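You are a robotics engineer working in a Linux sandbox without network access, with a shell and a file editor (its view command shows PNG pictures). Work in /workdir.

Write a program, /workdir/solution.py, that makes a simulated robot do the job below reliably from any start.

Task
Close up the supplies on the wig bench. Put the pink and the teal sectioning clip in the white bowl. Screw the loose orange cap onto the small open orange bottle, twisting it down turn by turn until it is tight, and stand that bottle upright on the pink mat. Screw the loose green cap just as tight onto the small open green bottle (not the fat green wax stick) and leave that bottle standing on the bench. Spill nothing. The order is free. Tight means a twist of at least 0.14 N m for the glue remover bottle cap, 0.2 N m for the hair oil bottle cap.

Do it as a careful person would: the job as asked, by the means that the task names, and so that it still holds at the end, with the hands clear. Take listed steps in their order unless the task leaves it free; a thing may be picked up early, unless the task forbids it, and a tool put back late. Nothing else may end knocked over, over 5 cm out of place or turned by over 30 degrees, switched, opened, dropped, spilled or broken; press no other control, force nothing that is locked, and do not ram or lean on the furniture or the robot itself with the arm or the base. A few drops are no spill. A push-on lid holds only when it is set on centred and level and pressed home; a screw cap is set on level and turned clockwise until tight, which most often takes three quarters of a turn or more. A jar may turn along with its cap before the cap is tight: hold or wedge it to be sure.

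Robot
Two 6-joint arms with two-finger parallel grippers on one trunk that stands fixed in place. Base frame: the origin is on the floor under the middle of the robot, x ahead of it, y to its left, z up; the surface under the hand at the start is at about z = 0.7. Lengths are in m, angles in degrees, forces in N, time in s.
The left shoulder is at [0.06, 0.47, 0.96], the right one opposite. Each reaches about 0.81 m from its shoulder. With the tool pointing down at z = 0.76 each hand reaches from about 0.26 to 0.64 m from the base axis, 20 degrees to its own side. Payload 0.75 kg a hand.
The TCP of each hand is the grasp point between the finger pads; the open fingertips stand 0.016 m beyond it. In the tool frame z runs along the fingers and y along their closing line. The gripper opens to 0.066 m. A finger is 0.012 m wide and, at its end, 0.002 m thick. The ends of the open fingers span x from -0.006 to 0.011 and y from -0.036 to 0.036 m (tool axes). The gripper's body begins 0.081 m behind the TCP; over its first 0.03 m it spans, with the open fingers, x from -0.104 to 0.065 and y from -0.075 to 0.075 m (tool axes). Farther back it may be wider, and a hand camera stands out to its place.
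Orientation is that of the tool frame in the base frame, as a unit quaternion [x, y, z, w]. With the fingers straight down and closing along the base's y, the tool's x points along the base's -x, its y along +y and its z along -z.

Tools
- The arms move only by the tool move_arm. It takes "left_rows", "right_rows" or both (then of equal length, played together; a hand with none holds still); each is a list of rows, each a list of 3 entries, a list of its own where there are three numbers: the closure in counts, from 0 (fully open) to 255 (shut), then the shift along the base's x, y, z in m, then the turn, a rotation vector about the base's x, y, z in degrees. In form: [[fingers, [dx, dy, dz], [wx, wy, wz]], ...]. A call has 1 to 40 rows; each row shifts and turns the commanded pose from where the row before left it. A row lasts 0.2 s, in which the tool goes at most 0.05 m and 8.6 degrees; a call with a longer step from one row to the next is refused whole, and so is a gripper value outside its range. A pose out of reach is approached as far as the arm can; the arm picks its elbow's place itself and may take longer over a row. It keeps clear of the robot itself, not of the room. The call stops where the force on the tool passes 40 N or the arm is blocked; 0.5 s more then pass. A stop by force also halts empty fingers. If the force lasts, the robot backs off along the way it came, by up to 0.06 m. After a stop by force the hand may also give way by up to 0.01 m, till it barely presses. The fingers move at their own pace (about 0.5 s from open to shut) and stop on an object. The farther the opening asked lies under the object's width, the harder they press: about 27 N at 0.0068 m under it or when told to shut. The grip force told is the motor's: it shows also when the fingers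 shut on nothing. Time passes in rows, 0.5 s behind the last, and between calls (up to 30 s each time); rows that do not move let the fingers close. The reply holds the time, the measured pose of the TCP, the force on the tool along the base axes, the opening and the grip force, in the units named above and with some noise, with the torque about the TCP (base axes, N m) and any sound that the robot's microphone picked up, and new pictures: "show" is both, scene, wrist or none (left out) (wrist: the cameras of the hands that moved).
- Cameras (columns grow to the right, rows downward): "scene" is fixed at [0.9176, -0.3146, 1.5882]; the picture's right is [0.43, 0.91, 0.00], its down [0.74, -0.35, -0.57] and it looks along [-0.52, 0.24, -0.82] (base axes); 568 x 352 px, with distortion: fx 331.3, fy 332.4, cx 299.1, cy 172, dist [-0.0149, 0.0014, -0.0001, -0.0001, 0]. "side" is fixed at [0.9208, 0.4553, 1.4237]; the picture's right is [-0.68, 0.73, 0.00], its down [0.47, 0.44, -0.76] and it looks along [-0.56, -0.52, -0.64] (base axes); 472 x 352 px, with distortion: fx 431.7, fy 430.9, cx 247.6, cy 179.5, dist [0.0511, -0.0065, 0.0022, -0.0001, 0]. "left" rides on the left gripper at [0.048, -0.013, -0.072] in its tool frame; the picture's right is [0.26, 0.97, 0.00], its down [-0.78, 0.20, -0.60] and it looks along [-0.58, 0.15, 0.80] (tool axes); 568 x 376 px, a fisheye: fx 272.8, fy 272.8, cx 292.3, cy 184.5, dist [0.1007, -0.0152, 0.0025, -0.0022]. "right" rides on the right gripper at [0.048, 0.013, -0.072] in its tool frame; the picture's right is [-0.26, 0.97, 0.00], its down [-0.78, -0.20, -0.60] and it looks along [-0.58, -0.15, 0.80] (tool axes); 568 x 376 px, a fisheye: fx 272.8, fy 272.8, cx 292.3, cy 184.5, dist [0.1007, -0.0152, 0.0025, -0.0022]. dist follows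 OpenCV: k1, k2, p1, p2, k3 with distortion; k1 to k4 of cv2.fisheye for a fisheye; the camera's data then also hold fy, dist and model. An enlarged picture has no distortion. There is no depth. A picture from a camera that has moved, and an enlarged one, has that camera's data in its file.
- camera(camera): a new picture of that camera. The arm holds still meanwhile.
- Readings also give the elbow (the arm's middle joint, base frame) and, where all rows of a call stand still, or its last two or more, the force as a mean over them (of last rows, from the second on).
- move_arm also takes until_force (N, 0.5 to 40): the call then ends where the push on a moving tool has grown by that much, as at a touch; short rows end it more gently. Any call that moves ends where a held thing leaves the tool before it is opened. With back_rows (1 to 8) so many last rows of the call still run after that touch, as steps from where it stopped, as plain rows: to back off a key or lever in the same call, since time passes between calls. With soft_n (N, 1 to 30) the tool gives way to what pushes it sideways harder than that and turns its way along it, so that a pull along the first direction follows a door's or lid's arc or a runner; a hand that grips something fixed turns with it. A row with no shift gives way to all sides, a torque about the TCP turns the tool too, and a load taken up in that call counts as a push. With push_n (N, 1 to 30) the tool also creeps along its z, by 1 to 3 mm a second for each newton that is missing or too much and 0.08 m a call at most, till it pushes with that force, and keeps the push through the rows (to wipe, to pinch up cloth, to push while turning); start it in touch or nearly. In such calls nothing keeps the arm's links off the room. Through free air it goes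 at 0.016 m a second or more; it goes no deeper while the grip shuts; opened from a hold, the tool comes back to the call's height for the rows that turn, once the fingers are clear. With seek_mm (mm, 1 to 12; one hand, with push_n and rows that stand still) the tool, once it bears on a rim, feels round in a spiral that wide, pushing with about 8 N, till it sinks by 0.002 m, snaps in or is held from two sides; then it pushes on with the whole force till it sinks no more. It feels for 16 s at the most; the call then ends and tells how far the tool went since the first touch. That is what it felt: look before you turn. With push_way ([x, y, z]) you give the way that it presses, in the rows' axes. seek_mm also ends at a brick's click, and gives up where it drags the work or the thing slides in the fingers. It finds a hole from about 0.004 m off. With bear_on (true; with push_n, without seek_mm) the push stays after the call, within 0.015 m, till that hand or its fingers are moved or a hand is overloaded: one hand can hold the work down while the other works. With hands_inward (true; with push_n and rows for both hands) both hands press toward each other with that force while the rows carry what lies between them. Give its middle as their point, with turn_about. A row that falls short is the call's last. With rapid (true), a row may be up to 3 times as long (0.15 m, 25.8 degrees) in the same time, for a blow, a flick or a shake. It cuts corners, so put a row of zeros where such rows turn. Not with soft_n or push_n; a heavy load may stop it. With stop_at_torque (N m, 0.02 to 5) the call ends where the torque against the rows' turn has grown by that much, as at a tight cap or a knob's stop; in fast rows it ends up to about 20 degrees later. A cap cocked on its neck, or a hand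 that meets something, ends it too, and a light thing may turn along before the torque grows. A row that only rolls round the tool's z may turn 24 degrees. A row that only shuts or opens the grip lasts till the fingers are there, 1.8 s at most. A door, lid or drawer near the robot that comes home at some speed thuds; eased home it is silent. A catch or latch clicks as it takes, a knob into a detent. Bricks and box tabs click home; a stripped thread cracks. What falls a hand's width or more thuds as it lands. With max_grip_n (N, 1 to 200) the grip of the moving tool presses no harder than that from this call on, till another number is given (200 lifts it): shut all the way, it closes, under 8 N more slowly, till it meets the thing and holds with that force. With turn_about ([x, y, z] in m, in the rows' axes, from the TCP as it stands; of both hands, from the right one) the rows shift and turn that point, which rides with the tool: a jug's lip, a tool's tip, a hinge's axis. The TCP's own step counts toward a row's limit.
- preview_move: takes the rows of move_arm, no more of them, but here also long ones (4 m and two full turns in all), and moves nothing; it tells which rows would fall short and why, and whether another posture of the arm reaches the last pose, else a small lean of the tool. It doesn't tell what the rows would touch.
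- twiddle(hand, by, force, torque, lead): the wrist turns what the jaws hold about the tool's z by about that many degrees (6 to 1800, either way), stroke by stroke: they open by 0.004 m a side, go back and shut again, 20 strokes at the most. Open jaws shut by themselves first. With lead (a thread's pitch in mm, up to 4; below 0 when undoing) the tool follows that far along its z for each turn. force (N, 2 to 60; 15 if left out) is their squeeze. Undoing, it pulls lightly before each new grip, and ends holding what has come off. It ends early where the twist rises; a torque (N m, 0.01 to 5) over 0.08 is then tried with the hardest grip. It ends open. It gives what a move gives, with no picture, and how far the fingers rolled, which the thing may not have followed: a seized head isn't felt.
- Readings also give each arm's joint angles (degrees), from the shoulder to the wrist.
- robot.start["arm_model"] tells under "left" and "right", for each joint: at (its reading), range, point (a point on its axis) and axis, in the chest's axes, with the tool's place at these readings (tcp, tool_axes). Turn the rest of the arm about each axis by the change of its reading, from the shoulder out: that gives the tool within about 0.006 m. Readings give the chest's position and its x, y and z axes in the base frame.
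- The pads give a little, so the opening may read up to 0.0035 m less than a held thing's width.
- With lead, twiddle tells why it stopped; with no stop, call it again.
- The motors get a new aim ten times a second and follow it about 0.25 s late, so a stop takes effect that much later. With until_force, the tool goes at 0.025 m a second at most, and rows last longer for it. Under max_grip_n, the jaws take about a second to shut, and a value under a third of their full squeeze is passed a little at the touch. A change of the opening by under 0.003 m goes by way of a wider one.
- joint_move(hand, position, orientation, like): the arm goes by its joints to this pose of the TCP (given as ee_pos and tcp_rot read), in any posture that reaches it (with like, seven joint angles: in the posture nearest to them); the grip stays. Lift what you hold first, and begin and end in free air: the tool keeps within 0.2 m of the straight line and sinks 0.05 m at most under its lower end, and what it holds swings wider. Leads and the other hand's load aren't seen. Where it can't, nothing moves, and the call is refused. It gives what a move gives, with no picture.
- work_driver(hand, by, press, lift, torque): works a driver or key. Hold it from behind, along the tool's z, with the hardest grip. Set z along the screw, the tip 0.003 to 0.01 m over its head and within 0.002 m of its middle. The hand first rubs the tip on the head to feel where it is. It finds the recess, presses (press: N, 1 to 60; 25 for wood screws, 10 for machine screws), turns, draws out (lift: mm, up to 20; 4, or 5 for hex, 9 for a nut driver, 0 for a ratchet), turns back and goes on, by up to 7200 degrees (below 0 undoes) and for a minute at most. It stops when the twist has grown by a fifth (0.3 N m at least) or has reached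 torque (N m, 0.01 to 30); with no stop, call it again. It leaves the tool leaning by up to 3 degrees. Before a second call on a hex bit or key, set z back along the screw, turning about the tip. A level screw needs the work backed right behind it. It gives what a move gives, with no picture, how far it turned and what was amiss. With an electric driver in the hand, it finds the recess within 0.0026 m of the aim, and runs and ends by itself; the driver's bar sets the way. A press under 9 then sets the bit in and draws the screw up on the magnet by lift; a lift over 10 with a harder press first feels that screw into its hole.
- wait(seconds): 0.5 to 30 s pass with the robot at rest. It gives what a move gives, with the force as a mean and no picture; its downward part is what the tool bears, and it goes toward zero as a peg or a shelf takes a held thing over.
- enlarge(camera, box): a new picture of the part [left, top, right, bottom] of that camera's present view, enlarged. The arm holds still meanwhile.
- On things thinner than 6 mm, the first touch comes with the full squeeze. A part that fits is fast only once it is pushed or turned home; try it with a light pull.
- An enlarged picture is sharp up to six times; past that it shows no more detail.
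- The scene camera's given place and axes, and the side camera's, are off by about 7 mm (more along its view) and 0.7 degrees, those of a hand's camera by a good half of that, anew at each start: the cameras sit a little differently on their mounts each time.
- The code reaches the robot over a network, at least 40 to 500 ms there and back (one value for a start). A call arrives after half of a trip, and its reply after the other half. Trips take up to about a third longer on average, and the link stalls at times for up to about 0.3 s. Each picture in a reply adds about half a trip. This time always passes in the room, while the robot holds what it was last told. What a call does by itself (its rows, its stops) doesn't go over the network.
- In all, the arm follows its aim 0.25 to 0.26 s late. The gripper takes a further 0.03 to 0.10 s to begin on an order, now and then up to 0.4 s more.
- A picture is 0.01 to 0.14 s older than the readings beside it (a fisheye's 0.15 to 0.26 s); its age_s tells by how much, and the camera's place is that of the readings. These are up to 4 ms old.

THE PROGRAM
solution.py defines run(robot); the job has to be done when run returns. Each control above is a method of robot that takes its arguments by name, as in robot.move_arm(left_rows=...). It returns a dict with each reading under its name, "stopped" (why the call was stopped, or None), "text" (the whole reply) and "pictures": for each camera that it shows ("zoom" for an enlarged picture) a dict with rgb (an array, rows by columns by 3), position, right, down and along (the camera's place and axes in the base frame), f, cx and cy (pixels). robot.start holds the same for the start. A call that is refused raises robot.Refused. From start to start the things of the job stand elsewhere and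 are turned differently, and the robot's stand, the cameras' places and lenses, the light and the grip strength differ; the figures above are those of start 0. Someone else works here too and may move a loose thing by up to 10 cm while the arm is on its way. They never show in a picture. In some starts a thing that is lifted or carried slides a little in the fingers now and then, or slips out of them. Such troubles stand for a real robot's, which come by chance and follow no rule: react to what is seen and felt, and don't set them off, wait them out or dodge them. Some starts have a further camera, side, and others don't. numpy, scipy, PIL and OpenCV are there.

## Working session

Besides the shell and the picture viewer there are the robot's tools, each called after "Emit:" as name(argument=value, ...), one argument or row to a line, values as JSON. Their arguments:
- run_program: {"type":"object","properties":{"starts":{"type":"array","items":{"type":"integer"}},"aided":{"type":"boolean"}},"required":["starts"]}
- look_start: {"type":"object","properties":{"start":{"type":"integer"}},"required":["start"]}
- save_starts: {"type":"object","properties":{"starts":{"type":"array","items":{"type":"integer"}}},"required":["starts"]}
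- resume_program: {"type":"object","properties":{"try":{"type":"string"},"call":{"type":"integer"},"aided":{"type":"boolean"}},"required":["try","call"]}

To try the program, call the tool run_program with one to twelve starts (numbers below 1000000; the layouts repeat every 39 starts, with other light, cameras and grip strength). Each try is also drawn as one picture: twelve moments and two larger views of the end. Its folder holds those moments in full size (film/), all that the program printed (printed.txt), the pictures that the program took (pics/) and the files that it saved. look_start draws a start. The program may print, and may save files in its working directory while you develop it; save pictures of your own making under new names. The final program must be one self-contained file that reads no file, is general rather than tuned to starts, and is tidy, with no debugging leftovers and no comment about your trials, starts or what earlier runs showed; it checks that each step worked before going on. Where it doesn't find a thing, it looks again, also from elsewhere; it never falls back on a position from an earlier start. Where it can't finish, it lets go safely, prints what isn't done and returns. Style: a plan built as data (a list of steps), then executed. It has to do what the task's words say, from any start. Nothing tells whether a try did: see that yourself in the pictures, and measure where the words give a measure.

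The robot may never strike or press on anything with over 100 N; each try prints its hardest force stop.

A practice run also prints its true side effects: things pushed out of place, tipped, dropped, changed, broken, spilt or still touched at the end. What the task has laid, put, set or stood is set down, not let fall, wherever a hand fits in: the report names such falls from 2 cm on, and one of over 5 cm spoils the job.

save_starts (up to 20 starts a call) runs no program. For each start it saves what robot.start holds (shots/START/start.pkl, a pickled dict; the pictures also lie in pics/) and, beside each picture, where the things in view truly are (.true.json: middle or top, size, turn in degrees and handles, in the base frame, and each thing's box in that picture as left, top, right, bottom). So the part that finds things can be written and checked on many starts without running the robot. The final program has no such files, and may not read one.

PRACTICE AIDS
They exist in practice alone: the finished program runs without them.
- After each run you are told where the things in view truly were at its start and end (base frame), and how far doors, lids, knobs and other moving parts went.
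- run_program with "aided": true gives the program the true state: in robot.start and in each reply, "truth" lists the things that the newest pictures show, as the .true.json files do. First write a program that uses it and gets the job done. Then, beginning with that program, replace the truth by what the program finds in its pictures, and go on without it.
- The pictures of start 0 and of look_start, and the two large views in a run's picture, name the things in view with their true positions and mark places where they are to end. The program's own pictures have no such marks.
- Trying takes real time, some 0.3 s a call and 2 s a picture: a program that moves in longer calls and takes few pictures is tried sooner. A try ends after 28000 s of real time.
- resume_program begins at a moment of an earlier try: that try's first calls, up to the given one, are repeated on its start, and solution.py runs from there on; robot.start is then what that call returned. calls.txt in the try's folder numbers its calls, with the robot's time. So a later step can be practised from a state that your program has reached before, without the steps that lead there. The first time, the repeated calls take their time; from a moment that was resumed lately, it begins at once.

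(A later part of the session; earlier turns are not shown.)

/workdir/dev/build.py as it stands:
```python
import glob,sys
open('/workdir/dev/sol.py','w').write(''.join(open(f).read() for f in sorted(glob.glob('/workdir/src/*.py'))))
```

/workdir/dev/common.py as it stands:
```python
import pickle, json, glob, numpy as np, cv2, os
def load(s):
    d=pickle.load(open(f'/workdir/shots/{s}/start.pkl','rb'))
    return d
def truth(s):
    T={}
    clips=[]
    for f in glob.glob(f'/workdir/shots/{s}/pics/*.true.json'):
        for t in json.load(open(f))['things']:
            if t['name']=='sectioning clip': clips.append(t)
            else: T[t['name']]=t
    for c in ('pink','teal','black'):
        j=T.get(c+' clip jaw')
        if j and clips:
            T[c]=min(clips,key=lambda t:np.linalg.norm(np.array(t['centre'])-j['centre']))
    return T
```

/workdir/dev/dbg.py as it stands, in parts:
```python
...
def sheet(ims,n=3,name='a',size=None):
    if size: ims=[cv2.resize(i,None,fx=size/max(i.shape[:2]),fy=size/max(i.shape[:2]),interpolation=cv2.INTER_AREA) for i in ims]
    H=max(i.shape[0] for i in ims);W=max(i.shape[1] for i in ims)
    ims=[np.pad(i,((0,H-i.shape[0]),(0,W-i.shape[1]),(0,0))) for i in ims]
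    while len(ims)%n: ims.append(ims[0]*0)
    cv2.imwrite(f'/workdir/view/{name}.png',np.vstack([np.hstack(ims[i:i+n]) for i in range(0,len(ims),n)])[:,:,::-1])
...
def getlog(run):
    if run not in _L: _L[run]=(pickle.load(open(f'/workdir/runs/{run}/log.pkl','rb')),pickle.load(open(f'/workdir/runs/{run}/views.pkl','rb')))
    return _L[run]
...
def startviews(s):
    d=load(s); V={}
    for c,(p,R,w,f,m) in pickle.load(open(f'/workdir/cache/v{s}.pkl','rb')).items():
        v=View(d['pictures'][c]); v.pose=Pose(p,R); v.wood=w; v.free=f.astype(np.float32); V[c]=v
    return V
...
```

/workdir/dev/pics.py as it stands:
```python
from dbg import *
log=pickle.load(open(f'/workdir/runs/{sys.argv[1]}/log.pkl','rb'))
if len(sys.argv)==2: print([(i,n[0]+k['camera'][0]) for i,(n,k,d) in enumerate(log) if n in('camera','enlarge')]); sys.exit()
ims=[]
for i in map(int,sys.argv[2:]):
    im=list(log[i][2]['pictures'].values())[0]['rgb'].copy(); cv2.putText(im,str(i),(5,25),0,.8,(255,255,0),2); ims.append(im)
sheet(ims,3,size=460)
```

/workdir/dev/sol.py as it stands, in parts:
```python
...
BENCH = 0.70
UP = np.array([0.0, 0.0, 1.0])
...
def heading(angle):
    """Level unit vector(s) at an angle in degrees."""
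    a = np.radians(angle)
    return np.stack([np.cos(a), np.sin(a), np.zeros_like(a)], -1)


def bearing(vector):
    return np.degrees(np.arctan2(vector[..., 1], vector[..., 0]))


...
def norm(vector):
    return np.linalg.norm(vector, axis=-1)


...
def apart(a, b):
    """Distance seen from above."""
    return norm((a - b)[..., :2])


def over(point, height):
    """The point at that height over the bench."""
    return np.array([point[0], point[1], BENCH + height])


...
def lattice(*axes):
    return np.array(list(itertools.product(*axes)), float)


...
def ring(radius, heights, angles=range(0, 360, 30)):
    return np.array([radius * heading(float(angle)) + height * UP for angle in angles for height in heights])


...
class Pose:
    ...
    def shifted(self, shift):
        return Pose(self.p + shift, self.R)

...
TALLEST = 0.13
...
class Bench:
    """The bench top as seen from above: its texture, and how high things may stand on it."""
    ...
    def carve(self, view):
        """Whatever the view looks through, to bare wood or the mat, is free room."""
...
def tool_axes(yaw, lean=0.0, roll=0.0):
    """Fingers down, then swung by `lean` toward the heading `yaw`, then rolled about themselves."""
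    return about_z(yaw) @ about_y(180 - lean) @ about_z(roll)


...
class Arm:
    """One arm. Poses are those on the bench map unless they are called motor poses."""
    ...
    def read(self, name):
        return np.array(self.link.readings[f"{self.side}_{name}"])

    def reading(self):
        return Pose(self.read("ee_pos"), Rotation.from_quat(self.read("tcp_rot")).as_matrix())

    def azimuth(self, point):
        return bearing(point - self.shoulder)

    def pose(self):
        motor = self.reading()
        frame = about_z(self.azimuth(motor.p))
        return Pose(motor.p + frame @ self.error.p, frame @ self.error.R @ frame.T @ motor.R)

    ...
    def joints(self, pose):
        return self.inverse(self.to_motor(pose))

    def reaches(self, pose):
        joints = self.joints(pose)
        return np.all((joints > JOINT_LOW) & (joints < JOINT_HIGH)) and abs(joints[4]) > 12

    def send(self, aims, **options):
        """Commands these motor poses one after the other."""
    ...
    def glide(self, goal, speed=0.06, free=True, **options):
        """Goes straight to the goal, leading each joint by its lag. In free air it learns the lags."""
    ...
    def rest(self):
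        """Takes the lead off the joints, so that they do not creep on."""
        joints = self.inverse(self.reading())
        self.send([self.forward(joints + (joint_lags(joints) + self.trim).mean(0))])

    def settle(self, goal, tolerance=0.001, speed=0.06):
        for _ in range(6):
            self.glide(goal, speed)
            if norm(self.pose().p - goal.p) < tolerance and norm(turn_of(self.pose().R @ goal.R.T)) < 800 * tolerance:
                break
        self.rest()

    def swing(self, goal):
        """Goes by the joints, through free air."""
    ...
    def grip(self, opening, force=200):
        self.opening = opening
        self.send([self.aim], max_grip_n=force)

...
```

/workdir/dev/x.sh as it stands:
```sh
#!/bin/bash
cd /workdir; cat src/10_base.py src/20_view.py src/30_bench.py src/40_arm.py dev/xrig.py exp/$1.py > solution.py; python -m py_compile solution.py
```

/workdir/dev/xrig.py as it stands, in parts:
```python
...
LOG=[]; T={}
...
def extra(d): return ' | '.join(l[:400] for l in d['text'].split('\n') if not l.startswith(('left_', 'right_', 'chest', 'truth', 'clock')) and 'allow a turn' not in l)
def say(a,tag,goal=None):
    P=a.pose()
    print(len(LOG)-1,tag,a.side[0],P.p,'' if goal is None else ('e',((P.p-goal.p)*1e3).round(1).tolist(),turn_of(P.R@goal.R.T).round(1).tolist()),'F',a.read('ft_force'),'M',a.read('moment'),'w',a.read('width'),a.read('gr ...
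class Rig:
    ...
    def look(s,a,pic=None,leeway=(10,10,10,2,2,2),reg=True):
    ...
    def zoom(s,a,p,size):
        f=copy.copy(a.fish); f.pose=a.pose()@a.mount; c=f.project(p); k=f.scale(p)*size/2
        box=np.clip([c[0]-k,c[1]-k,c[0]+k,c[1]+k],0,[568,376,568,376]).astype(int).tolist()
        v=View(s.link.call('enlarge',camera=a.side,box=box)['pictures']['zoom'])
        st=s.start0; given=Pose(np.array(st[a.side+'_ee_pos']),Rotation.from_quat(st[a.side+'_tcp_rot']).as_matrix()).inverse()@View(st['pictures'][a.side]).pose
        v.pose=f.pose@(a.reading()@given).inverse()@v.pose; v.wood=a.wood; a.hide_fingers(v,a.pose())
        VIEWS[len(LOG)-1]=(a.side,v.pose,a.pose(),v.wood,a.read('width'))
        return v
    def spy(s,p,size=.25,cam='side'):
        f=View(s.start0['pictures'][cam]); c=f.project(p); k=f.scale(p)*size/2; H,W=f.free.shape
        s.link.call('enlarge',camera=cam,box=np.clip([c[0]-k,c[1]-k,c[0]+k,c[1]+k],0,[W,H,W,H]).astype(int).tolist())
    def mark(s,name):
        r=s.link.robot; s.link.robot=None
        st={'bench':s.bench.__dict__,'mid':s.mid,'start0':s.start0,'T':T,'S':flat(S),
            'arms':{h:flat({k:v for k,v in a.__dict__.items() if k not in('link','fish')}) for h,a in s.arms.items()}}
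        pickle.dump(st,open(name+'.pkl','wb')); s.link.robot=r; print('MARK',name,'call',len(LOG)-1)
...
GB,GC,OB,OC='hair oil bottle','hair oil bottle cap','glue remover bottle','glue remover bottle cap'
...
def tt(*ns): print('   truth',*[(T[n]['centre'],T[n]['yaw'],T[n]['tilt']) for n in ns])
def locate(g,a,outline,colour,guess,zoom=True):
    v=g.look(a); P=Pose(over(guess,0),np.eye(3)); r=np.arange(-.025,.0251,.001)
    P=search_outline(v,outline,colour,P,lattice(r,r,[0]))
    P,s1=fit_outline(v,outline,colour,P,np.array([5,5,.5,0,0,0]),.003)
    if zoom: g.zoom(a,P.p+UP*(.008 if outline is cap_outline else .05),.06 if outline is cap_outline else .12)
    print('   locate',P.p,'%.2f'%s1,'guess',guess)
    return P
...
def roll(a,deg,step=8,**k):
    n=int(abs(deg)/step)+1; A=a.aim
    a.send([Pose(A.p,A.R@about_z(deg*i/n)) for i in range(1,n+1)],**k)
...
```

```bash
cd /workdir && tail -3 runs/013_start0/calls.txt | cut -c1-150; cat exp/e3.py; cat > exp/e7.py <<'EOF'
RESUME='/workdir/runs/013_start0/m3.pkl'
def br(l,r,tag):
    print(len(LOG)-1,tag,(l.reading().p*1e3).round(1),'Fz',l.read('ft_force')[2],'Mz',l.read('moment')[2],r.read('moment')[2],'w',l.read('width'),'cap',T[OC]['centre'][2],T[OC]['yaw'],T[OC]['tilt'],'b',T[OB]['yaw'],T[OB]['tilt'],'q6',l.read('joint angles')[6],extra(LOG[-1][2]))
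def body(g,l,r):
    st=S['st']; R=tool_axes(bearing(r.pose().R[:,2]),0,-50); G=Pose(over(st,.093)-R@S['held'].p,R)
    l.swing(G.shifted(UP*.07)); l.settle(G.shifted(UP*.03),.002)
    st=locate(g,l,bottle_outline,'orange',st).p; g.look(r,reg=False); g.zoom(r,over(st,.1),.07);  tt(OC,OB)
    G=Pose(over(st,.093)-R@S['held'].p,R); l.settle(G.shifted(UP*.006),.001); say(l,'over',G); g.look(l); g.zoom(l,over(st,.085),.07); g.zoom(r,over(st,.095),.06); g.spy(G.p,.3); tt(OC,OB)
    for dz in (-.004,-.009,-.014,-.02):
        l.glide(G.shifted(UP*dz),.02,free=False); br(l,r,'dz%g'%dz)
    g.zoom(r,over(st,.095),.06); S['G']=G; g.mark('m4')
    for k in range(3):
        for i in range(4):
            roll(l,25); br(l,r,'roll')
        A=l.aim; l.rest(); g.zoom(r,over(st,.095),.06)
        if k==1: g.mark('m5')
        l.grip(.036); roll(l,-100); l.grip(0); br(l,r,'regrip'); l.send([l.aim.shifted(-UP*.008)])
    g.spy(G.p,.3)
EOF
dev/x.sh e7
```

```text
183 220.5 s move_arm
184 221.4 s move_arm
185 221.6 s camera
RESUME='/workdir/runs/006_start0/m1.pkl'
def body(g,l,r):
    G=S['G']
    l.glide(G.shifted(UP*-.012),.015,free=False); brief(l,'seat',OC,OB)
    l.rest(); l.send([l.aim.shifted(-.022*UP)]); brief(l,'push',OC,OB)
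    roll(l,150); brief(l,'roll',OC,OB)
    for k in range(2):
        l.glide(l.pose().shifted(UP*.003),free=False); l.rest(); brief(l,'rest',OC,OB)
        l.grip(.05); brief(l,'open',OC,OB); roll(l,-300); brief(l,'back',OC,OB); l.grip(0); brief(l,'shut',OC,OB)
        if k==0: g.mark('m2')
        l.send([l.aim.shifted(-.012*UP*i) for i in range(1,4+k)]); brief(l,'push',OC,OB)
        for i in range(10):
            roll(l,30); brief(l,'roll',OC,OB)
```

Emit:
resume_program(
  try="013_start0",
  call=185,
  aided=true,
)

```text
start 0: the program ran to its end; ended at 284 s after 49 calls; force stops 0; side effects: glue remover is still touched; glue remover/cap is still touched; picture: runs/014_start0/film.png
truly, at the start (base frame, m): sectioning clip middle [0.275, 0.185, 0.705], turned 26.0 degrees; tint bowl middle [0.267, -0.042, 0.729], turned -1.0 degrees; sectioning clip middle [0.384, -0.232, 0.705], turned 88.0 degrees; glue remover bottle middle [0.525, 0.075, 0.746], turned 12.0 degrees; heat mat top [0.63, -0.17, 0.703], turned 82.0 degrees; hair oil bottle middle [0.445, 0.014, 0.746], turned 90.0 degrees; pink clip jaw middle [0.275, 0.185, 0.712], turned to -0.0 degrees (shut 0.0, open 28.0); teal clip jaw middle [0.384, -0.233, 0.712], turned to -0.0 degrees (shut 0.0, open 28.0); black clip jaw middle [0.518, 0.31, 0.712], turned to -0.0 degrees (shut 0.0, open 28.0); sectioning clip middle [0.519, 0.31, 0.705], turned -1.0 degrees; wax stick cap middle [0.66, 0.28, 0.806], turned -78.0 degrees; hot comb cord middle [0.47, -0.325, 0.717]; glue remover bottle cap middle [0.59, 0.13, 0.708], turned -90.0 degrees; green hair wax stick middle [0.66, 0.28, 0.758], turned -78.0 degrees; hair oil bottle cap middle [0.58, 0.05, 0.708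], turned -90.0 degrees; hot comb dial middle [0.501, -0.375, 0.732], turned to 0.0 degrees (shut 0.0, open 240.0)
truly, at the end (base frame, m): sectioning clip middle [0.275, 0.185, 0.705], turned 26.0 degrees; tint bowl middle [0.267, -0.042, 0.729], turned -1.0 degrees; sectioning clip middle [0.384, -0.232, 0.705], turned 88.0 degrees; glue remover bottle middle [0.452, 0.064, 0.749], turned 4.0 degrees; heat mat top [0.63, -0.17, 0.703], turned 82.0 degrees; hair oil bottle middle [0.541, -0.055, 0.746], turned 79.0 degrees; glue remover bottle cap middle [0.45, 0.063, 0.791], turned 145.0 degrees; hair oil bottle cap middle [0.58, 0.05, 0.708], turned -90.0 degrees; pink clip jaw middle [0.275, 0.185, 0.712], turned to -0.0 degrees (shut 0.0, open 28.0); black clip jaw middle [0.518, 0.31, 0.712], turned to -0.0 degrees (shut 0.0, open 28.0); sectioning clip middle [0.519, 0.31, 0.705], turned -1.0 degrees; silicone heat mat middle [0.63, -0.17, 0.701], turned 82.0 degrees; teal clip jaw middle [0.384, -0.233, 0.712], turned to -0.0 degrees (shut 0.0, open 28.0); green hair wax stick middle [0.66, 0.28, 0.758], turned -78.0 degrees; wax stick cap middle [0.66, 0.28, 0.806], turned -78.0 degrees; green wax stick twist base middle [0.66, 0.28, 0.706], turned to -0.0 degrees (shut 0.0, open 540.0)
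truly, parts that move: pink clip jaw turns from 0 (shut) to 28 (open) degrees: -0 at the start, -0 to -0 on the way, -0 at the end; teal clip jaw turns from 0 (shut) to 28 (open) degrees: -0 at the start, -0 to -0 on the way, -0 at the end; black clip jaw turns from 0 (shut) to 28 (open) degrees: -0 at the start, -0 to -0 on the way, -0 at the end; hot comb dial turns from 0 (shut) to 240 (open) degrees: 0 at the start, 0 to 0 on the way, 0 at the end; green wax stick twist base turns from 0 (shut) to 540 (open) degrees: -0 at the start, -0 to -0 on the way, -0 at the end
4 look l 0.38 [-14.   -1.3   4.9] [-1.7  0.8  2.5]
   locate [0.4389 0.0713 0.7001] 0.55 guess [0.44 0.07 0.7 ]
   truth ([0.45, 0.062, 0.829], 53.0, 1) ([0.451, 0.065, 0.749], 3.0, 1)
9 over l [0.4391 0.0727 0.8168] ('e', [0.6, 0.3, 5.4], [0.2, 0.2, 0.0]) F [-1.5  3.  -3.3] M [-0.11  0.   -0.06] w 0.0223 27.3
10 look l 0.38 [-14.4  -0.6   4.7] [-1.8  0.7  2.7]
   truth ([0.45, 0.065, 0.804], 54.0, 0) ([0.451, 0.065, 0.75], 3.0, 2)
14 dz-0.004 [449.7  63.4 802.5] Fz 6.7 Mz 0.03 0.12 w 0.0223 cap 0.795 54.0 1 b 3.0 1 q6 154.9 
15 dz-0.009 [449.9  63.  801.9] Fz 8.7 Mz 0.05 0.11 w 0.0223 cap 0.794 54.0 1 b 3.0 1 q6 154.8 
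16 dz-0.014 [452.8  60.7 801. ] Fz 7.8 Mz -0.02 0.12 w 0.0223 cap 0.793 54.0 1 b 3.0 1 q6 154.4 
17 dz-0.02 [452.6  59.9 799.3] Fz 17.2 Mz -0.05 0.08 w 0.0223 cap 0.791 54.0 1 b 3.0 1 q6 154.4 
MARK m4 call 18
19 roll [452.7  60.  799.1] Fz 14.7 Mz 0.12 -0.14 w 0.0223 cap 0.791 30.0 1 b 3.0 1 q6 130.5 
20 roll [452.7  60.1 798.9] Fz 11.4 Mz 0.06 -0.08 w 0.0223 cap 0.791 5.0 2 b 3.0 1 q6 105.2 
21 roll [452.8  60.3 798.6] Fz 12.3 Mz 0.09 -0.09 w 0.0223 cap 0.791 -20.0 2 b 3.0 2 q6 80.0 
22 roll [452.7  60.1 798.4] Fz 13.7 Mz 0.1 -0.13 w 0.0223 cap 0.791 -45.0 2 b 3.0 2 q6 55.4 
27 regrip [452.3  59.  798.8] Fz 1.0 Mz 0.03 0.0 w 0.0221 cap 0.792 -44.0 1 b 3.0 1 q6 155.3 
29 roll [452.8  57.6 797.5] Fz 3.3 Mz 0.04 0.0 w 0.0221 cap 0.79 -69.0 2 b 3.0 1 q6 131.1 
30 roll [452.1  57.5 797.2] Fz 3.9 Mz 0.06 -0.05 w 0.0221 cap 0.79 -94.0 2 b 3.0 1 q6 106.1 
31 roll [451.9  57.7 797. ] Fz 2.9 Mz 0.08 0.01 w 0.0221 cap 0.79 -119.0 2 b 3.0 1 q6 81.0 
32 roll [452.2  58.  796.9] Fz 2.6 Mz 0.07 -0.04 w 0.0221 cap 0.79 -144.0 2 b 3.0 1 q6 55.9 
MARK m5 call 34
37 regrip [451.1  58.9 796.1] Fz 0.3 Mz -0.05 -0.09 w 0.0221 cap 0.791 -143.0 1 b 4.0 1 q6 155.7 
39 roll [452.1  57.1 796.3] Fz 5.0 Mz 0.06 0.04 w 0.0221 cap 0.791 -168.0 2 b 3.0 1 q6 131.2 
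40 roll [451.5  56.5 795.9] Fz 3.6 Mz 0.1 -0.05 w 0.0221 cap 0.791 167.0 2 b 3.0 2 q6 106.4 
41 roll [451.5  56.6 795.8] Fz 1.7 Mz 0.35 -0.26 w 0.0221 cap 0.791 144.0 2 b 3.0 2 q6 82.4 
42 roll [449.9  54.4 796. ] Fz 3.8 Mz 0.46 -0.28 w 0.0206 cap 0.791 143.0 1 b 2.0 1 q6 57.8 
47 regrip [451.   54.8 798.1] Fz -0.3 Mz 0.01 0.01 w 0.0209 cap 0.791 145.0 3 b 4.0 3 q6 157.6
```

```bash
cd /workdir && head -24 runs/014_start0/printed.txt; python dev/pics.py 014_start0
```

```text
4 look l 0.38 [-14.   -1.3   4.9] [-1.7  0.8  2.5]
   locate [0.4389 0.0713 0.7001] 0.55 guess [0.44 0.07 0.7 ]
   truth ([0.45, 0.062, 0.829], 53.0, 1) ([0.451, 0.065, 0.749], 3.0, 1)
9 over l [0.4391 0.0727 0.8168] ('e', [0.6, 0.3, 5.4], [0.2, 0.2, 0.0]) F [-1.5  3.  -3.3] M [-0.11  0.   -0.06] w 0.0223 27.3
10 look l 0.38 [-14.4  -0.6   4.7] [-1.8  0.7  2.7]
   truth ([0.45, 0.065, 0.804], 54.0, 0) ([0.451, 0.065, 0.75], 3.0, 2)
14 dz-0.004 [449.7  63.4 802.5] Fz 6.7 Mz 0.03 0.12 w 0.0223 cap 0.795 54.0 1 b 3.0 1 q6 154.9 
15 dz-0.009 [449.9  63.  801.9] Fz 8.7 Mz 0.05 0.11 w 0.0223 cap 0.794 54.0 1 b 3.0 1 q6 154.8 
16 dz-0.014 [452.8  60.7 801. ] Fz 7.8 Mz -0.02 0.12 w 0.0223 cap 0.793 54.0 1 b 3.0 1 q6 154.4 
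17 dz-0.02 [452.6  59.9 799.3] Fz 17.2 Mz -0.05 0.08 w 0.0223 cap 0.791 54.0 1 b 3.0 1 q6 154.4 
MARK m4 call 18
19 roll [452.7  60.  799.1] Fz 14.7 Mz 0.12 -0.14 w 0.0223 cap 0.791 30.0 1 b 3.0 1 q6 130.5 
20 roll [452.7  60.1 798.9] Fz 11.4 Mz 0.06 -0.08 w 0.0223 cap 0.791 5.0 2 b 3.0 1 q6 105.2 
21 roll [452.8  60.3 798.6] Fz 12.3 Mz 0.09 -0.09 w 0.0223 cap 0.791 -20.0 2 b 3.0 2 q6 80.0 
22 roll [452.7  60.1 798.4] Fz 13.7 Mz 0.1 -0.13 w 0.0223 cap 0.791 -45.0 2 b 3.0 2 q6 55.4 
27 regrip [452.3  59.  798.8] Fz 1.0 Mz 0.03 0.0 w 0.0221 cap 0.792 -44.0 1 b 3.0 1 q6 155.3 
29 roll [452.8  57.6 797.5] Fz 3.3 Mz 0.04 0.0 w 0.0221 cap 0.79 -69.0 2 b 3.0 1 q6 131.1 
30 roll [452.1  57.5 797.2] Fz 3.9 Mz 0.06 -0.05 w 0.0221 cap 0.79 -94.0 2 b 3.0 1 q6 106.1 
31 roll [451.9  57.7 797. ] Fz 2.9 Mz 0.08 0.01 w 0.0221 cap 0.79 -119.0 2 b 3.0 1 q6 81.0 
32 roll [452.2  58.  796.9] Fz 2.6 Mz 0.07 -0.04 w 0.0221 cap 0.79 -144.0 2 b 3.0 1 q6 55.9 
MARK m5 call 34
37 regrip [451.1  58.9 796.1] Fz 0.3 Mz -0.05 -0.09 w 0.0221 cap 0.791 -143.0 1 b 4.0 1 q6 155.7 
39 roll [452.1  57.1 796.3] Fz 5.0 Mz 0.06 0.04 w 0.0221 cap 0.791 -168.0 2 b 3.0 1 q6 131.2 
40 roll [451.5  56.5 795.9] Fz 3.6 Mz 0.1 -0.05 w 0.0221 cap 0.791 167.0 2 b 3.0 2 q6 106.4 
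[(4, 'cl'), (5, 'el'), (6, 'cr'), (7, 'er'), (10, 'cl'), (11, 'el'), (12, 'er'), (13, 'es'), (18, 'er'), (24, 'er'), (34, 'er'), (44, 'er'), (49, 'es')]
```

```bash
cd /workdir && python dev/pics.py 014_start0 4 5 7 11 12 13 18 34 44
```

```text
(no output)
```

View /workdir/view/a.png

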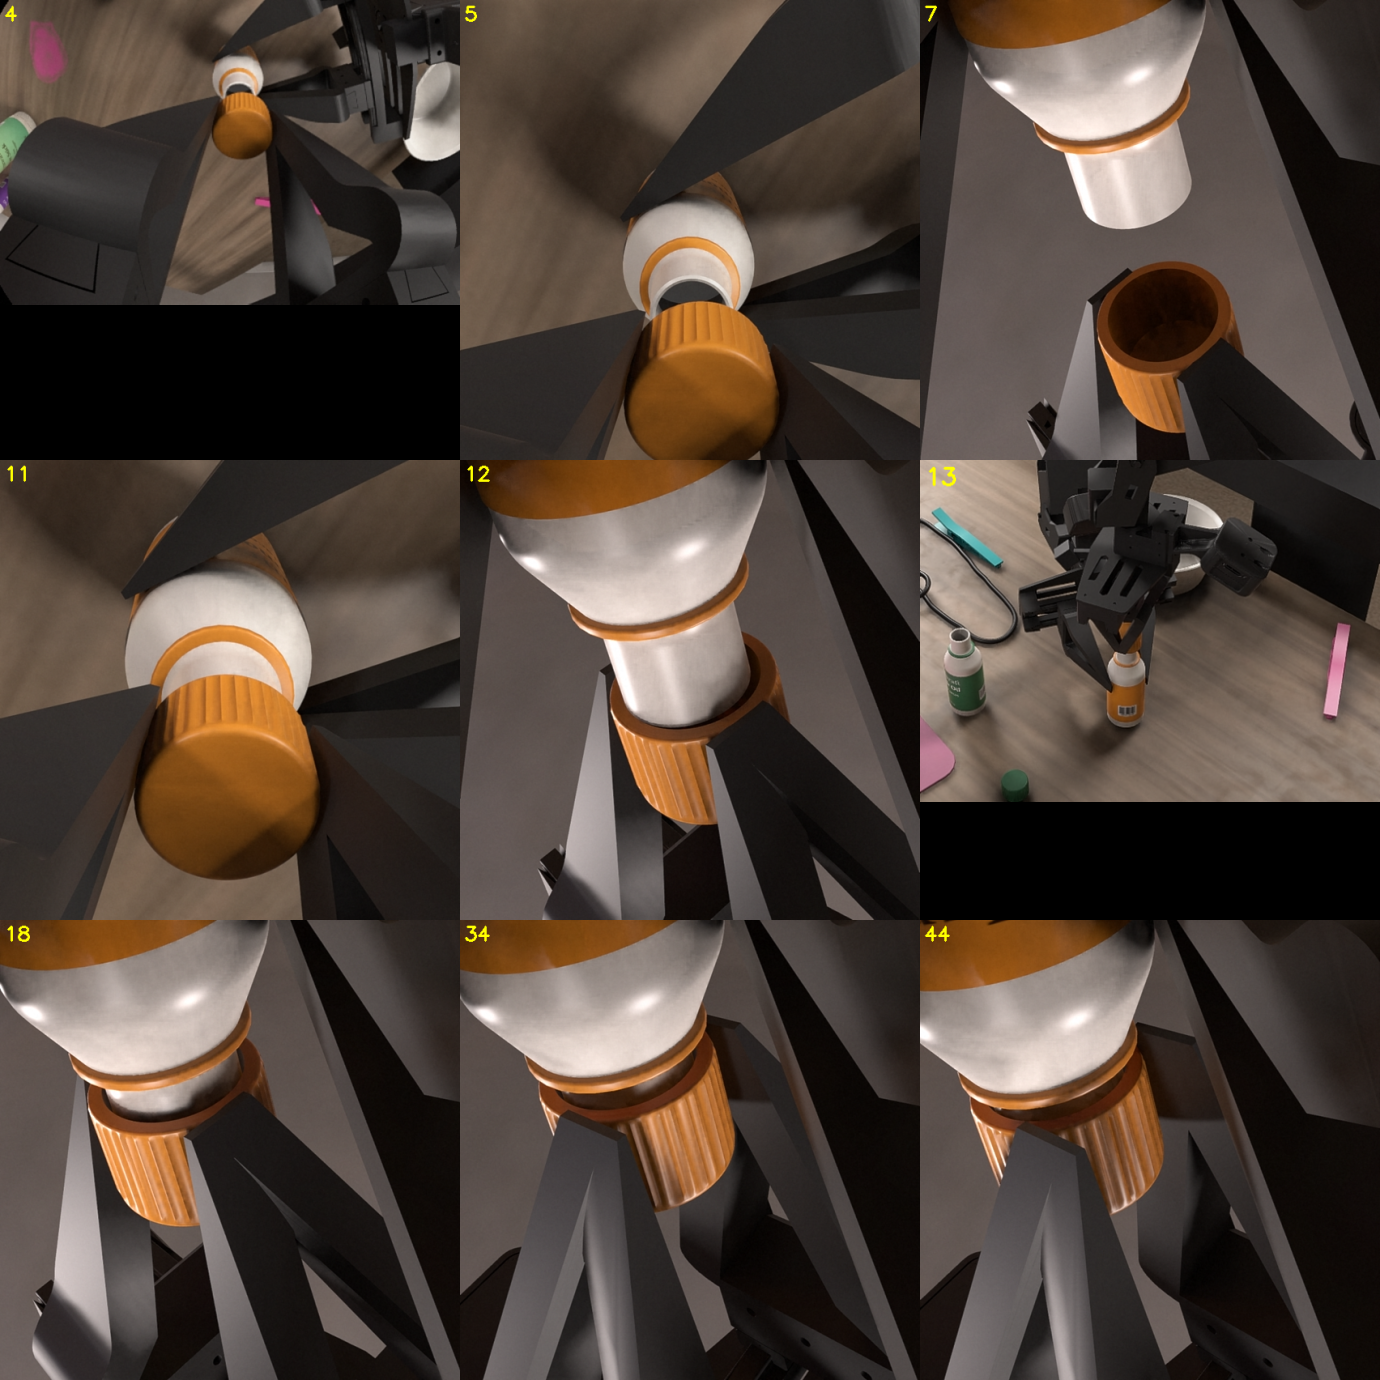

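```bash
cd /workdir
OMP_NUM_THREADS=1 python dev/t_station.py | sed 's/  */ /g'
```

```text
0 bowl [ 0.27 -0.04] or [0.53 0.07] gr [0.45 0.01] mat [ 0.63 -0.17] 82.0 [(8, 21), (0, 8), (7, 21)]
1 bowl [ 0.26 -0.09] or [0.49 0.22] gr [0.51 0.07] mat [ 0.63 -0.12] 82.0 [(19, 53), (16, 53), (19, 53)]
2 bowl [0.24 0.12] or [0.48 0.28] gr [0.4 0.05] mat [ 0.58 -0.12] 82.0 [(73, 50), (42, 8), (73, 50)]
3 bowl [0.25 0.07] or [0.45 0.27] gr [0.47 0.04] mat [ 0.63 -0.12] 82.0 [(46, 20), (32, 1), (46, 20)]
4 bowl [ 0.3 -0.34] or [ 0.55 -0.23] gr [ 0.55 -0.35] mat [ 0.68 -0.47] 82.0 [(117, 123), (117, 123), (117, 123)]
5 bowl [0.26 0. ] or [0.54 0.26] gr [0.48 0.05] mat [ 0.63 -0.12] 82.0 [(14, 14), (6, 0), (14, 14)]
6 bowl [ 0.26 -0.01] or [0.54 0.21] gr [0.52 0.05] mat [ 0.63 -0.12] 82.0 [(12, 14), (10, 9), (12, 14)]
7 bowl [0.28 0.06] or [0.33 0.32] gr [0.48 0.18] mat [0.67 0.22] 127.0 [(25, 4), (25, 2), (25, 4)]
8 bowl [ 0.32 -0.41] or [ 0.6 -0.18] gr [ 0.53 -0.4 ] mat [ 0.68 -0.57] 82.0 [(123, 123), (123, 123), (123, 123)]
9 bowl [0.27 0.03] or [0.53 0.25] gr [0.45 0.09] mat [ 0.63 -0.12] 82.0 [(11, 7), (7, 0), (11, 7)]
10 bowl [0.33 0.01] or [0.53 0.22] gr [0.46 0.04] mat [ 0.63 -0.12] 82.0 [(4, 1), (4, 1), (4, 1)]
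11 bowl [0.3 0. ] or [0.48 0.14] gr [0.51 0.07] mat [ 0.63 -0.12] 82.0 [(2, 0), (1, 0), (2, 0)]
12 bowl [ 0.26 -0.01] or [0.44 0.16] gr [ 0.45 -0.01] mat [ 0.63 -0.12] 82.0 [(13, 14), (0, 0), (13, 5)]
13 bowl [0.26 0.1 ] or [0.47 0.23] gr [0.47 0.03] mat [ 0.63 -0.12] 82.0 [(57, 20), (40, 1), (57, 18)]
14 bowl [ 0.4 -0.38] or [ 0.57 -0.21] gr [ 0.57 -0.36] mat [ 0.68 -0.57] 82.0 [(123, 123), (123, 123), (123, 123)]
15 bowl [ 0.25 -0.08] or [0.46 0.14] gr [ 0.45 -0.06] mat [ 0.63 -0.17] 82.0 [(20, 50), (2, 31), (19, 46)]
16 bowl [ 0.37 -0.13] or [ 0.54 -0.15] gr [ 0.5 -0.29] mat [ 0.5 -0.46] 37.0 [(35, 57), (35, 57), (35, 57)]
17 bowl [0.28 0.02] or [0.56 0.23] gr [0.47 0.07] mat [ 0.63 -0.12] 82.0 [(9, 5), (4, 0), (9, 5)]
18 bowl [0.27 0.02] or [0.51 0.19] gr [0.51 0.07] mat [ 0.63 -0.12] 82.0 [(12, 7), (9, 0), (12, 5)]
19 bowl [0.31 0.05] or [0.5 0.19] gr [0.46 0.05] mat [ 0.63 -0.12] 82.0 [(11, 0), (9, 0), (11, 0)]
20 bowl [ 0.25 -0.01] or [0.49 0.12] gr [0.48 0.04] mat [ 0.63 -0.12] 82.0 [(16, 18), (3, 2), (16, 15)]
21 bowl [ 0.37 -0.01] or [0.54 0.15] gr [0.51 0.07] mat [ 0.63 -0.12] 82.0 [(7, 10), (7, 10), (7, 10)]
22 bowl [0.31 0.07] or [0.54 0.23] gr [0.46 0.01] mat [ 0.63 -0.12] 82.0 [(26, 0), (20, 0), (26, 0)]
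23 bowl [ 0.25 -0.03] or [0.54 0.13] gr [0.47 0. ] mat [ 0.63 -0.17] 82.0 [(15, 21), (1, 4), (15, 21)]
24 bowl [ 0.34 -0.14] or [ 0.65 -0.16] gr [ 0.45 -0.26] mat [ 0.5 -0.46] 37.0 [(30, 61), (30, 61), (30, 61)]
25 bowl [0.32 0.01] or [0.48 0.27] gr [0.49 0.07] mat [ 0.63 -0.12] 82.0 [(3, 1), (3, 1), (3, 1)]
26 bowl [0.3 0.06] or [0.44 0.12] gr [0.46 0.03] mat [ 0.58 -0.17] 82.0 [(20, 1), (14, 0), (20, 0)]
27 bowl [ 0.28 -0.05] or [0.49 0.22] gr [0.41 0.01] mat [ 0.58 -0.17] 82.0 [(5, 18), (0, 7), (5, 18)]
28 bowl [ 0.24 -0.06] or [0.52 0.14] gr [0.45 0.01] mat [ 0.63 -0.17] 82.0 [(20, 43), (0, 21), (20, 43)]
29 bowl [0.25 0.07] or [0.5 0.23] gr [0.52 0.03] mat [ 0.63 -0.12] 82.0 [(46, 20), (45, 16), (46, 20)]
30 bowl [ 0.28 -0.02] or [0.41 0.03] gr [ 0.43 -0.12] mat [ 0.58 -0.22] 82.0 [(5, 9), (0, 9), (0, 2)]
31 bowl [ 0.37 -0.04] or [0.45 0.08] gr [0.52 0.01] mat [ 0.63 -0.17] 82.0 [(4, 17), (4, 17), (4, 17)]
32 bowl [0.37 0.09] or [0.32 0.34] gr [0.45 0.21] mat [0.67 0.22] 127.0 [(36, 16), (36, 16), (36, 16)]
33 bowl [ 0.29 -0.05] or [0.48 0.18] gr [ 0.47 -0.01] mat [ 0.63 -0.12] 82.0 [(2, 14), (0, 7), (2, 12)]
34 bowl [0.31 0.07] or [0.52 0.17] gr [0.45 0.03] mat [ 0.63 -0.12] 82.0 [(19, 0), (15, 0), (19, 0)]
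35 bowl [0.29 0.07] or [0.52 0.14] gr [0.49 0.05] mat [ 0.63 -0.12] 82.0 [(25, 2), (20, 0), (25, 2)]
36 bowl [ 0.3 -0.01] or [0.47 0.12] gr [ 0.43 -0.1 ] mat [ 0.58 -0.22] 82.0 [(0, 3), (0, 2), (0, 2)]
37 bowl [0.28 0.11] or [0.53 0.25] gr [0.53 0.04] mat [ 0.63 -0.12] 82.0 [(50, 13), (49, 6), (50, 13)]
38 bowl [0.28 0.01] or [0.54 0.16] gr [0.46 0.03] mat [ 0.63 -0.12] 82.0 [(8, 6), (1, 0), (8, 6)]
```

```bash
cd /workdir && cat > dev/t_station2.py <<'EOF'
from dbg import *
from scipy.spatial import cKDTree
def spheres(w):
    f=np.array([[.003,.001,.011,.006],[.003,.004,0,.008],[.002,.008,-.015,.013],[0,.013,-.032,.018],[-.003,.02,-.055,.026]])+[0,w/2,0,0]
    return np.r_[f,f*[1,-1,1,1],[[.048,.01,-.08,.022],[.048,-.01,-.08,.022],[0,.055,-.1,.025],[0,-.055,-.1,.025],[0,.02,-.1,.03],[0,-.02,-.1,.03],[0,0,-.14,.04],[0,0,-.2,.04],[-.08,0,-.11,.03]]]
class L: pass
d=load(0); l=L(); l.readings=d; A={h:Arm(l,h) for h in('left','right')}
feas=[]; S=spheres(.05)
for p in lattice(np.arange(.22,.56,.01),np.arange(-.22,.23,.01),[BENCH]):
    tw,ho='left','right'
    if apart(p,A[tw].shoulder)>.58 or apart(p,A[ho].shoulder)>.72: continue
    for dy in range(-75,76,15):
        R=tool_axes(A[ho].azimuth(p)+dy,80); G=Pose(over(p,.058)-.008*R[:,2],R)
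        q6=A[tw].joints(Pose(over(p,.1),tool_axes(A[ho].azimuth(p)+dy)))[5]%360
        if A[ho].reaches(G.shifted(.008*heading(A[ho].azimuth(p)))) and q6<165: feas.append((p,dy,G(S[:,:3]),q6))
print(len(feas))
B=cKDTree(np.r_[ring(.065,[.057],range(0,360,10)),ring(.05,[.02,.057],range(0,360,10)),ring(.02,[.02,.057],range(0,360,30))])
X=np.array([f[2] for f in feas]); P=np.array([f[0] for f in feas])
for x in np.arange(.24,.45,.02):
    o=''
    for y in (0,.02,.04):
        best=[]
        for m in (1,-1):
            b=np.array([x,y*m,.7]); c=np.minimum((B.query(X-b)[0]-S[:,3]).min(1),apart(P,b)-.085); i=c.argmax(); best.append((c[i],P[i][0],P[i][1]*m,feas[i][1],feas[i][3],len({tuple(p) for p in P[c>.012]})))
        o+=' | %.3f at %.2f %.2f dy%d q6 %d n=%d'%max(best)
    print('%.2f'%x,o)
for lean in (85,80,75,70):
    R=tool_axes(0,lean); H=Pose(np.array([0,0,.058])-.008*R[:,2],R); a=spheres(.034)
    print(lean,[round(1000*(norm(H(a[:,:3])[:,None]-Pose(UP*.097,tool_axes(0,0,ro))(a[:,:3]))-a[:,3]-a[:,3:]).min()) for ro in range(0,91,10)])
EOF
OMP_NUM_THREADS=1 python dev/t_station2.py; python dev/pics.py 014_start0 13 49; ls runs/014_start0/film | tail -3
```

```text
2649
0.24  | 0.071 at 0.46 0.05 dy30 q6 128 n=95 | 0.078 at 0.46 0.05 dy30 q6 128 n=107 | 0.084 at 0.46 0.05 dy30 q6 128 n=138
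0.26  | 0.053 at 0.46 0.05 dy30 q6 128 n=54 | 0.060 at 0.46 0.05 dy30 q6 128 n=66 | 0.064 at 0.46 0.05 dy30 q6 128 n=97
0.28  | 0.035 at 0.46 0.05 dy30 q6 128 n=26 | 0.040 at 0.46 0.05 dy30 q6 128 n=34 | 0.049 at 0.22 -0.08 dy-30 q6 111 n=59
0.30  | 0.035 at 0.22 0.16 dy-30 q6 108 n=33 | 0.045 at 0.22 -0.16 dy-30 q6 108 n=51 | 0.059 at 0.22 -0.08 dy-30 q6 111 n=43
0.32  | 0.051 at 0.22 0.12 dy-45 q6 95 n=81 | 0.062 at 0.22 -0.16 dy-30 q6 108 n=101 | 0.072 at 0.22 -0.16 dy-30 q6 108 n=131
0.34  | 0.069 at 0.22 0.12 dy-45 q6 95 n=133 | 0.077 at 0.22 -0.16 dy-30 q6 108 n=152 | 0.089 at 0.22 -0.16 dy-30 q6 108 n=180
0.36  | 0.086 at 0.22 0.12 dy-45 q6 95 n=182 | 0.095 at 0.22 -0.12 dy-45 q6 95 n=202 | 0.105 at 0.22 -0.16 dy-30 q6 108 n=227
0.38  | 0.104 at 0.22 0.12 dy-45 q6 95 n=229 | 0.113 at 0.22 -0.12 dy-45 q6 95 n=247 | 0.121 at 0.22 -0.12 dy-45 q6 95 n=271
0.40  | 0.121 at 0.22 0.12 dy-45 q6 95 n=275 | 0.131 at 0.22 -0.12 dy-45 q6 95 n=288 | 0.139 at 0.22 -0.12 dy-45 q6 95 n=310
0.42  | 0.139 at 0.22 0.12 dy-45 q6 95 n=316 | 0.149 at 0.22 -0.12 dy-45 q6 95 n=329 | 0.158 at 0.22 -0.12 dy-45 q6 95 n=348
0.44  | 0.157 at 0.22 0.12 dy-45 q6 95 n=352 | 0.166 at 0.22 -0.12 dy-45 q6 95 n=365 | 0.176 at 0.22 -0.12 dy-45 q6 95 n=385
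85 [16, 15, 14, 13, 13, 14, 15, 17, 19, 17]
80 [7, 5, 6, 9, 12, 12, 13, 12, 8, 7]
75 [-4, -6, -5, -2, 4, 11, 7, 0, -4, -6]
70 [-15, -17, -16, -12, -5, 2, -4, -11, -16, -18]
09_261s.png
10_276s.png
11_284s.png
```

View /workdir/runs/014_start0/film.png

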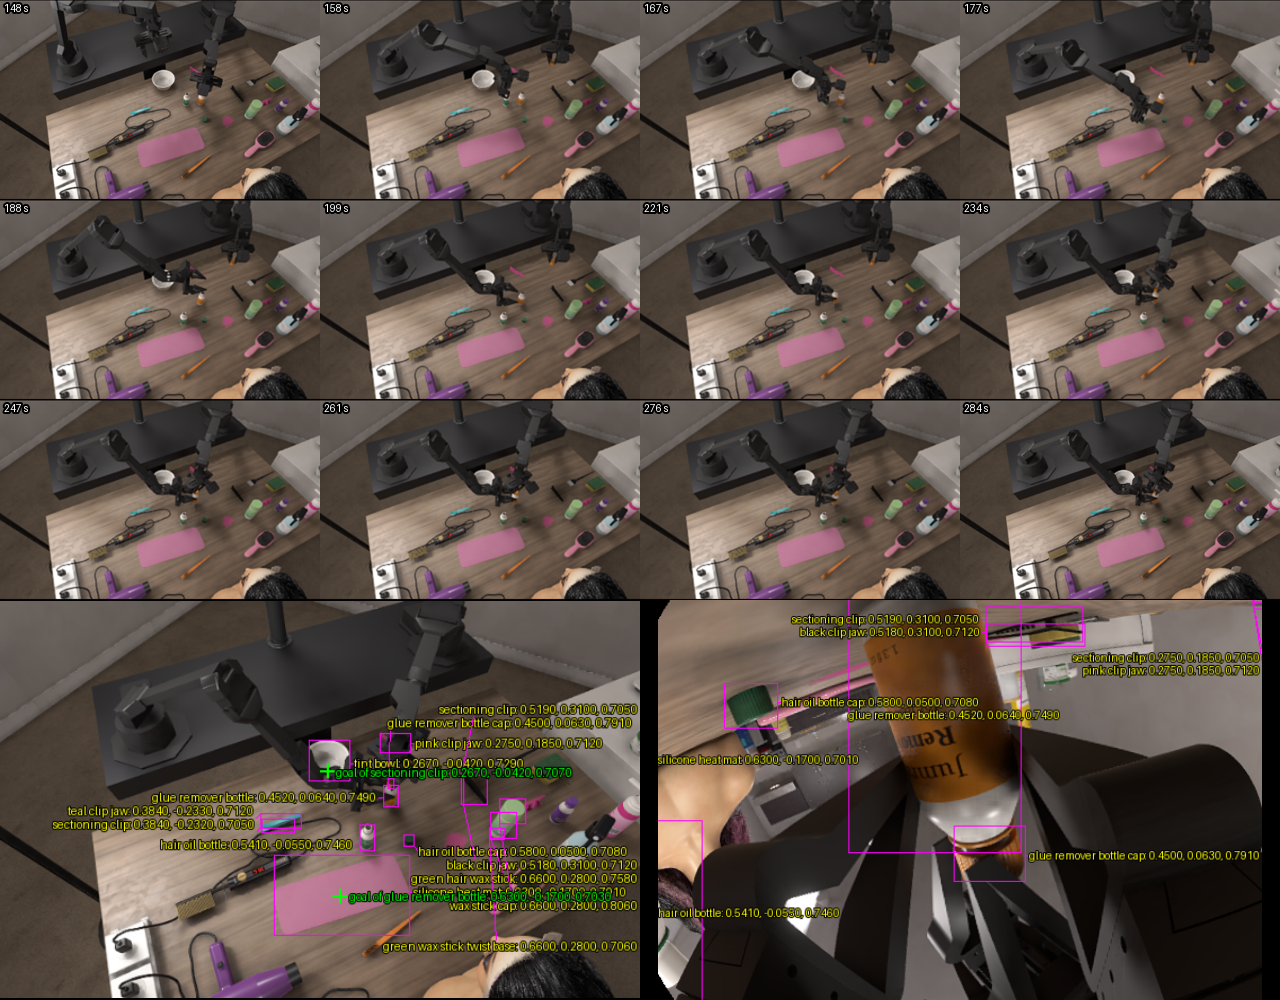

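```bash
cd /workdir && cat > dev/t_carve.py <<'EOF'
from dbg import *
ims=[]
for s in map(int,sys.argv[1:]):
    V=startviews(s); b=Bench()
    for c in ('scene','left','right'): b.carve(V[c])
    im=cv2.applyColorMap((b.heights/TALLEST*255).astype(np.uint8),cv2.COLORMAP_JET)[:,:,::-1]; im=cv2.resize(im,None,fx=2,fy=2,interpolation=0).copy(); cv2.putText(im,str(s),(5,25),0,.8,(255,255,255),2); ims.append(im)
sheet(ims,2,'b')
log,V=getlog('006_start0')
print([ (i,v[3].round(2).tolist()) for i,v in V.items() if log[i][0]!='enlarge'][:16])
EOF
OMP_NUM_THREADS=1 python dev/t_carve.py 0 1 8 16 32 36; python dev/pics.py 006_start0 1 2 3 4
```

```text
[(6, [4.800000190734863, 0.1599999964237213, -0.15000000596046448]), (9, [4.789999961853027, 0.1599999964237213, -0.15000000596046448]), (21, [4.769999980926514, 0.1599999964237213, -0.11999999731779099]), (26, [4.860000133514404, 0.14000000059604645, -0.12999999523162842]), (31, [4.78000020980835, 0.14000000059604645, -0.12999999523162842]), (45, [4.849999904632568, 0.1599999964237213, -0.15000000596046448]), (51, [4.800000190734863, 0.17000000178813934, -0.1599999964237213]), (68, [4.820000171661377, 0.17000000178813934, -0.1599999964237213]), (72, [4.829999923706055, 0.15000000596046448, -0.15000000596046448]), (78, [4.710000038146973, 0.15000000596046448, -0.14000000059604645]), (94, [4.769999980926514, 0.1599999964237213, -0.15000000596046448]), (109, [4.800000190734863, 0.15000000596046448, -0.14000000059604645]), (117, [4.820000171661377, 0.15000000596046448, -0.15000000596046448]), (126, [4.800000190734863, 0.15000000596046448, -0.15000000596046448])]
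```

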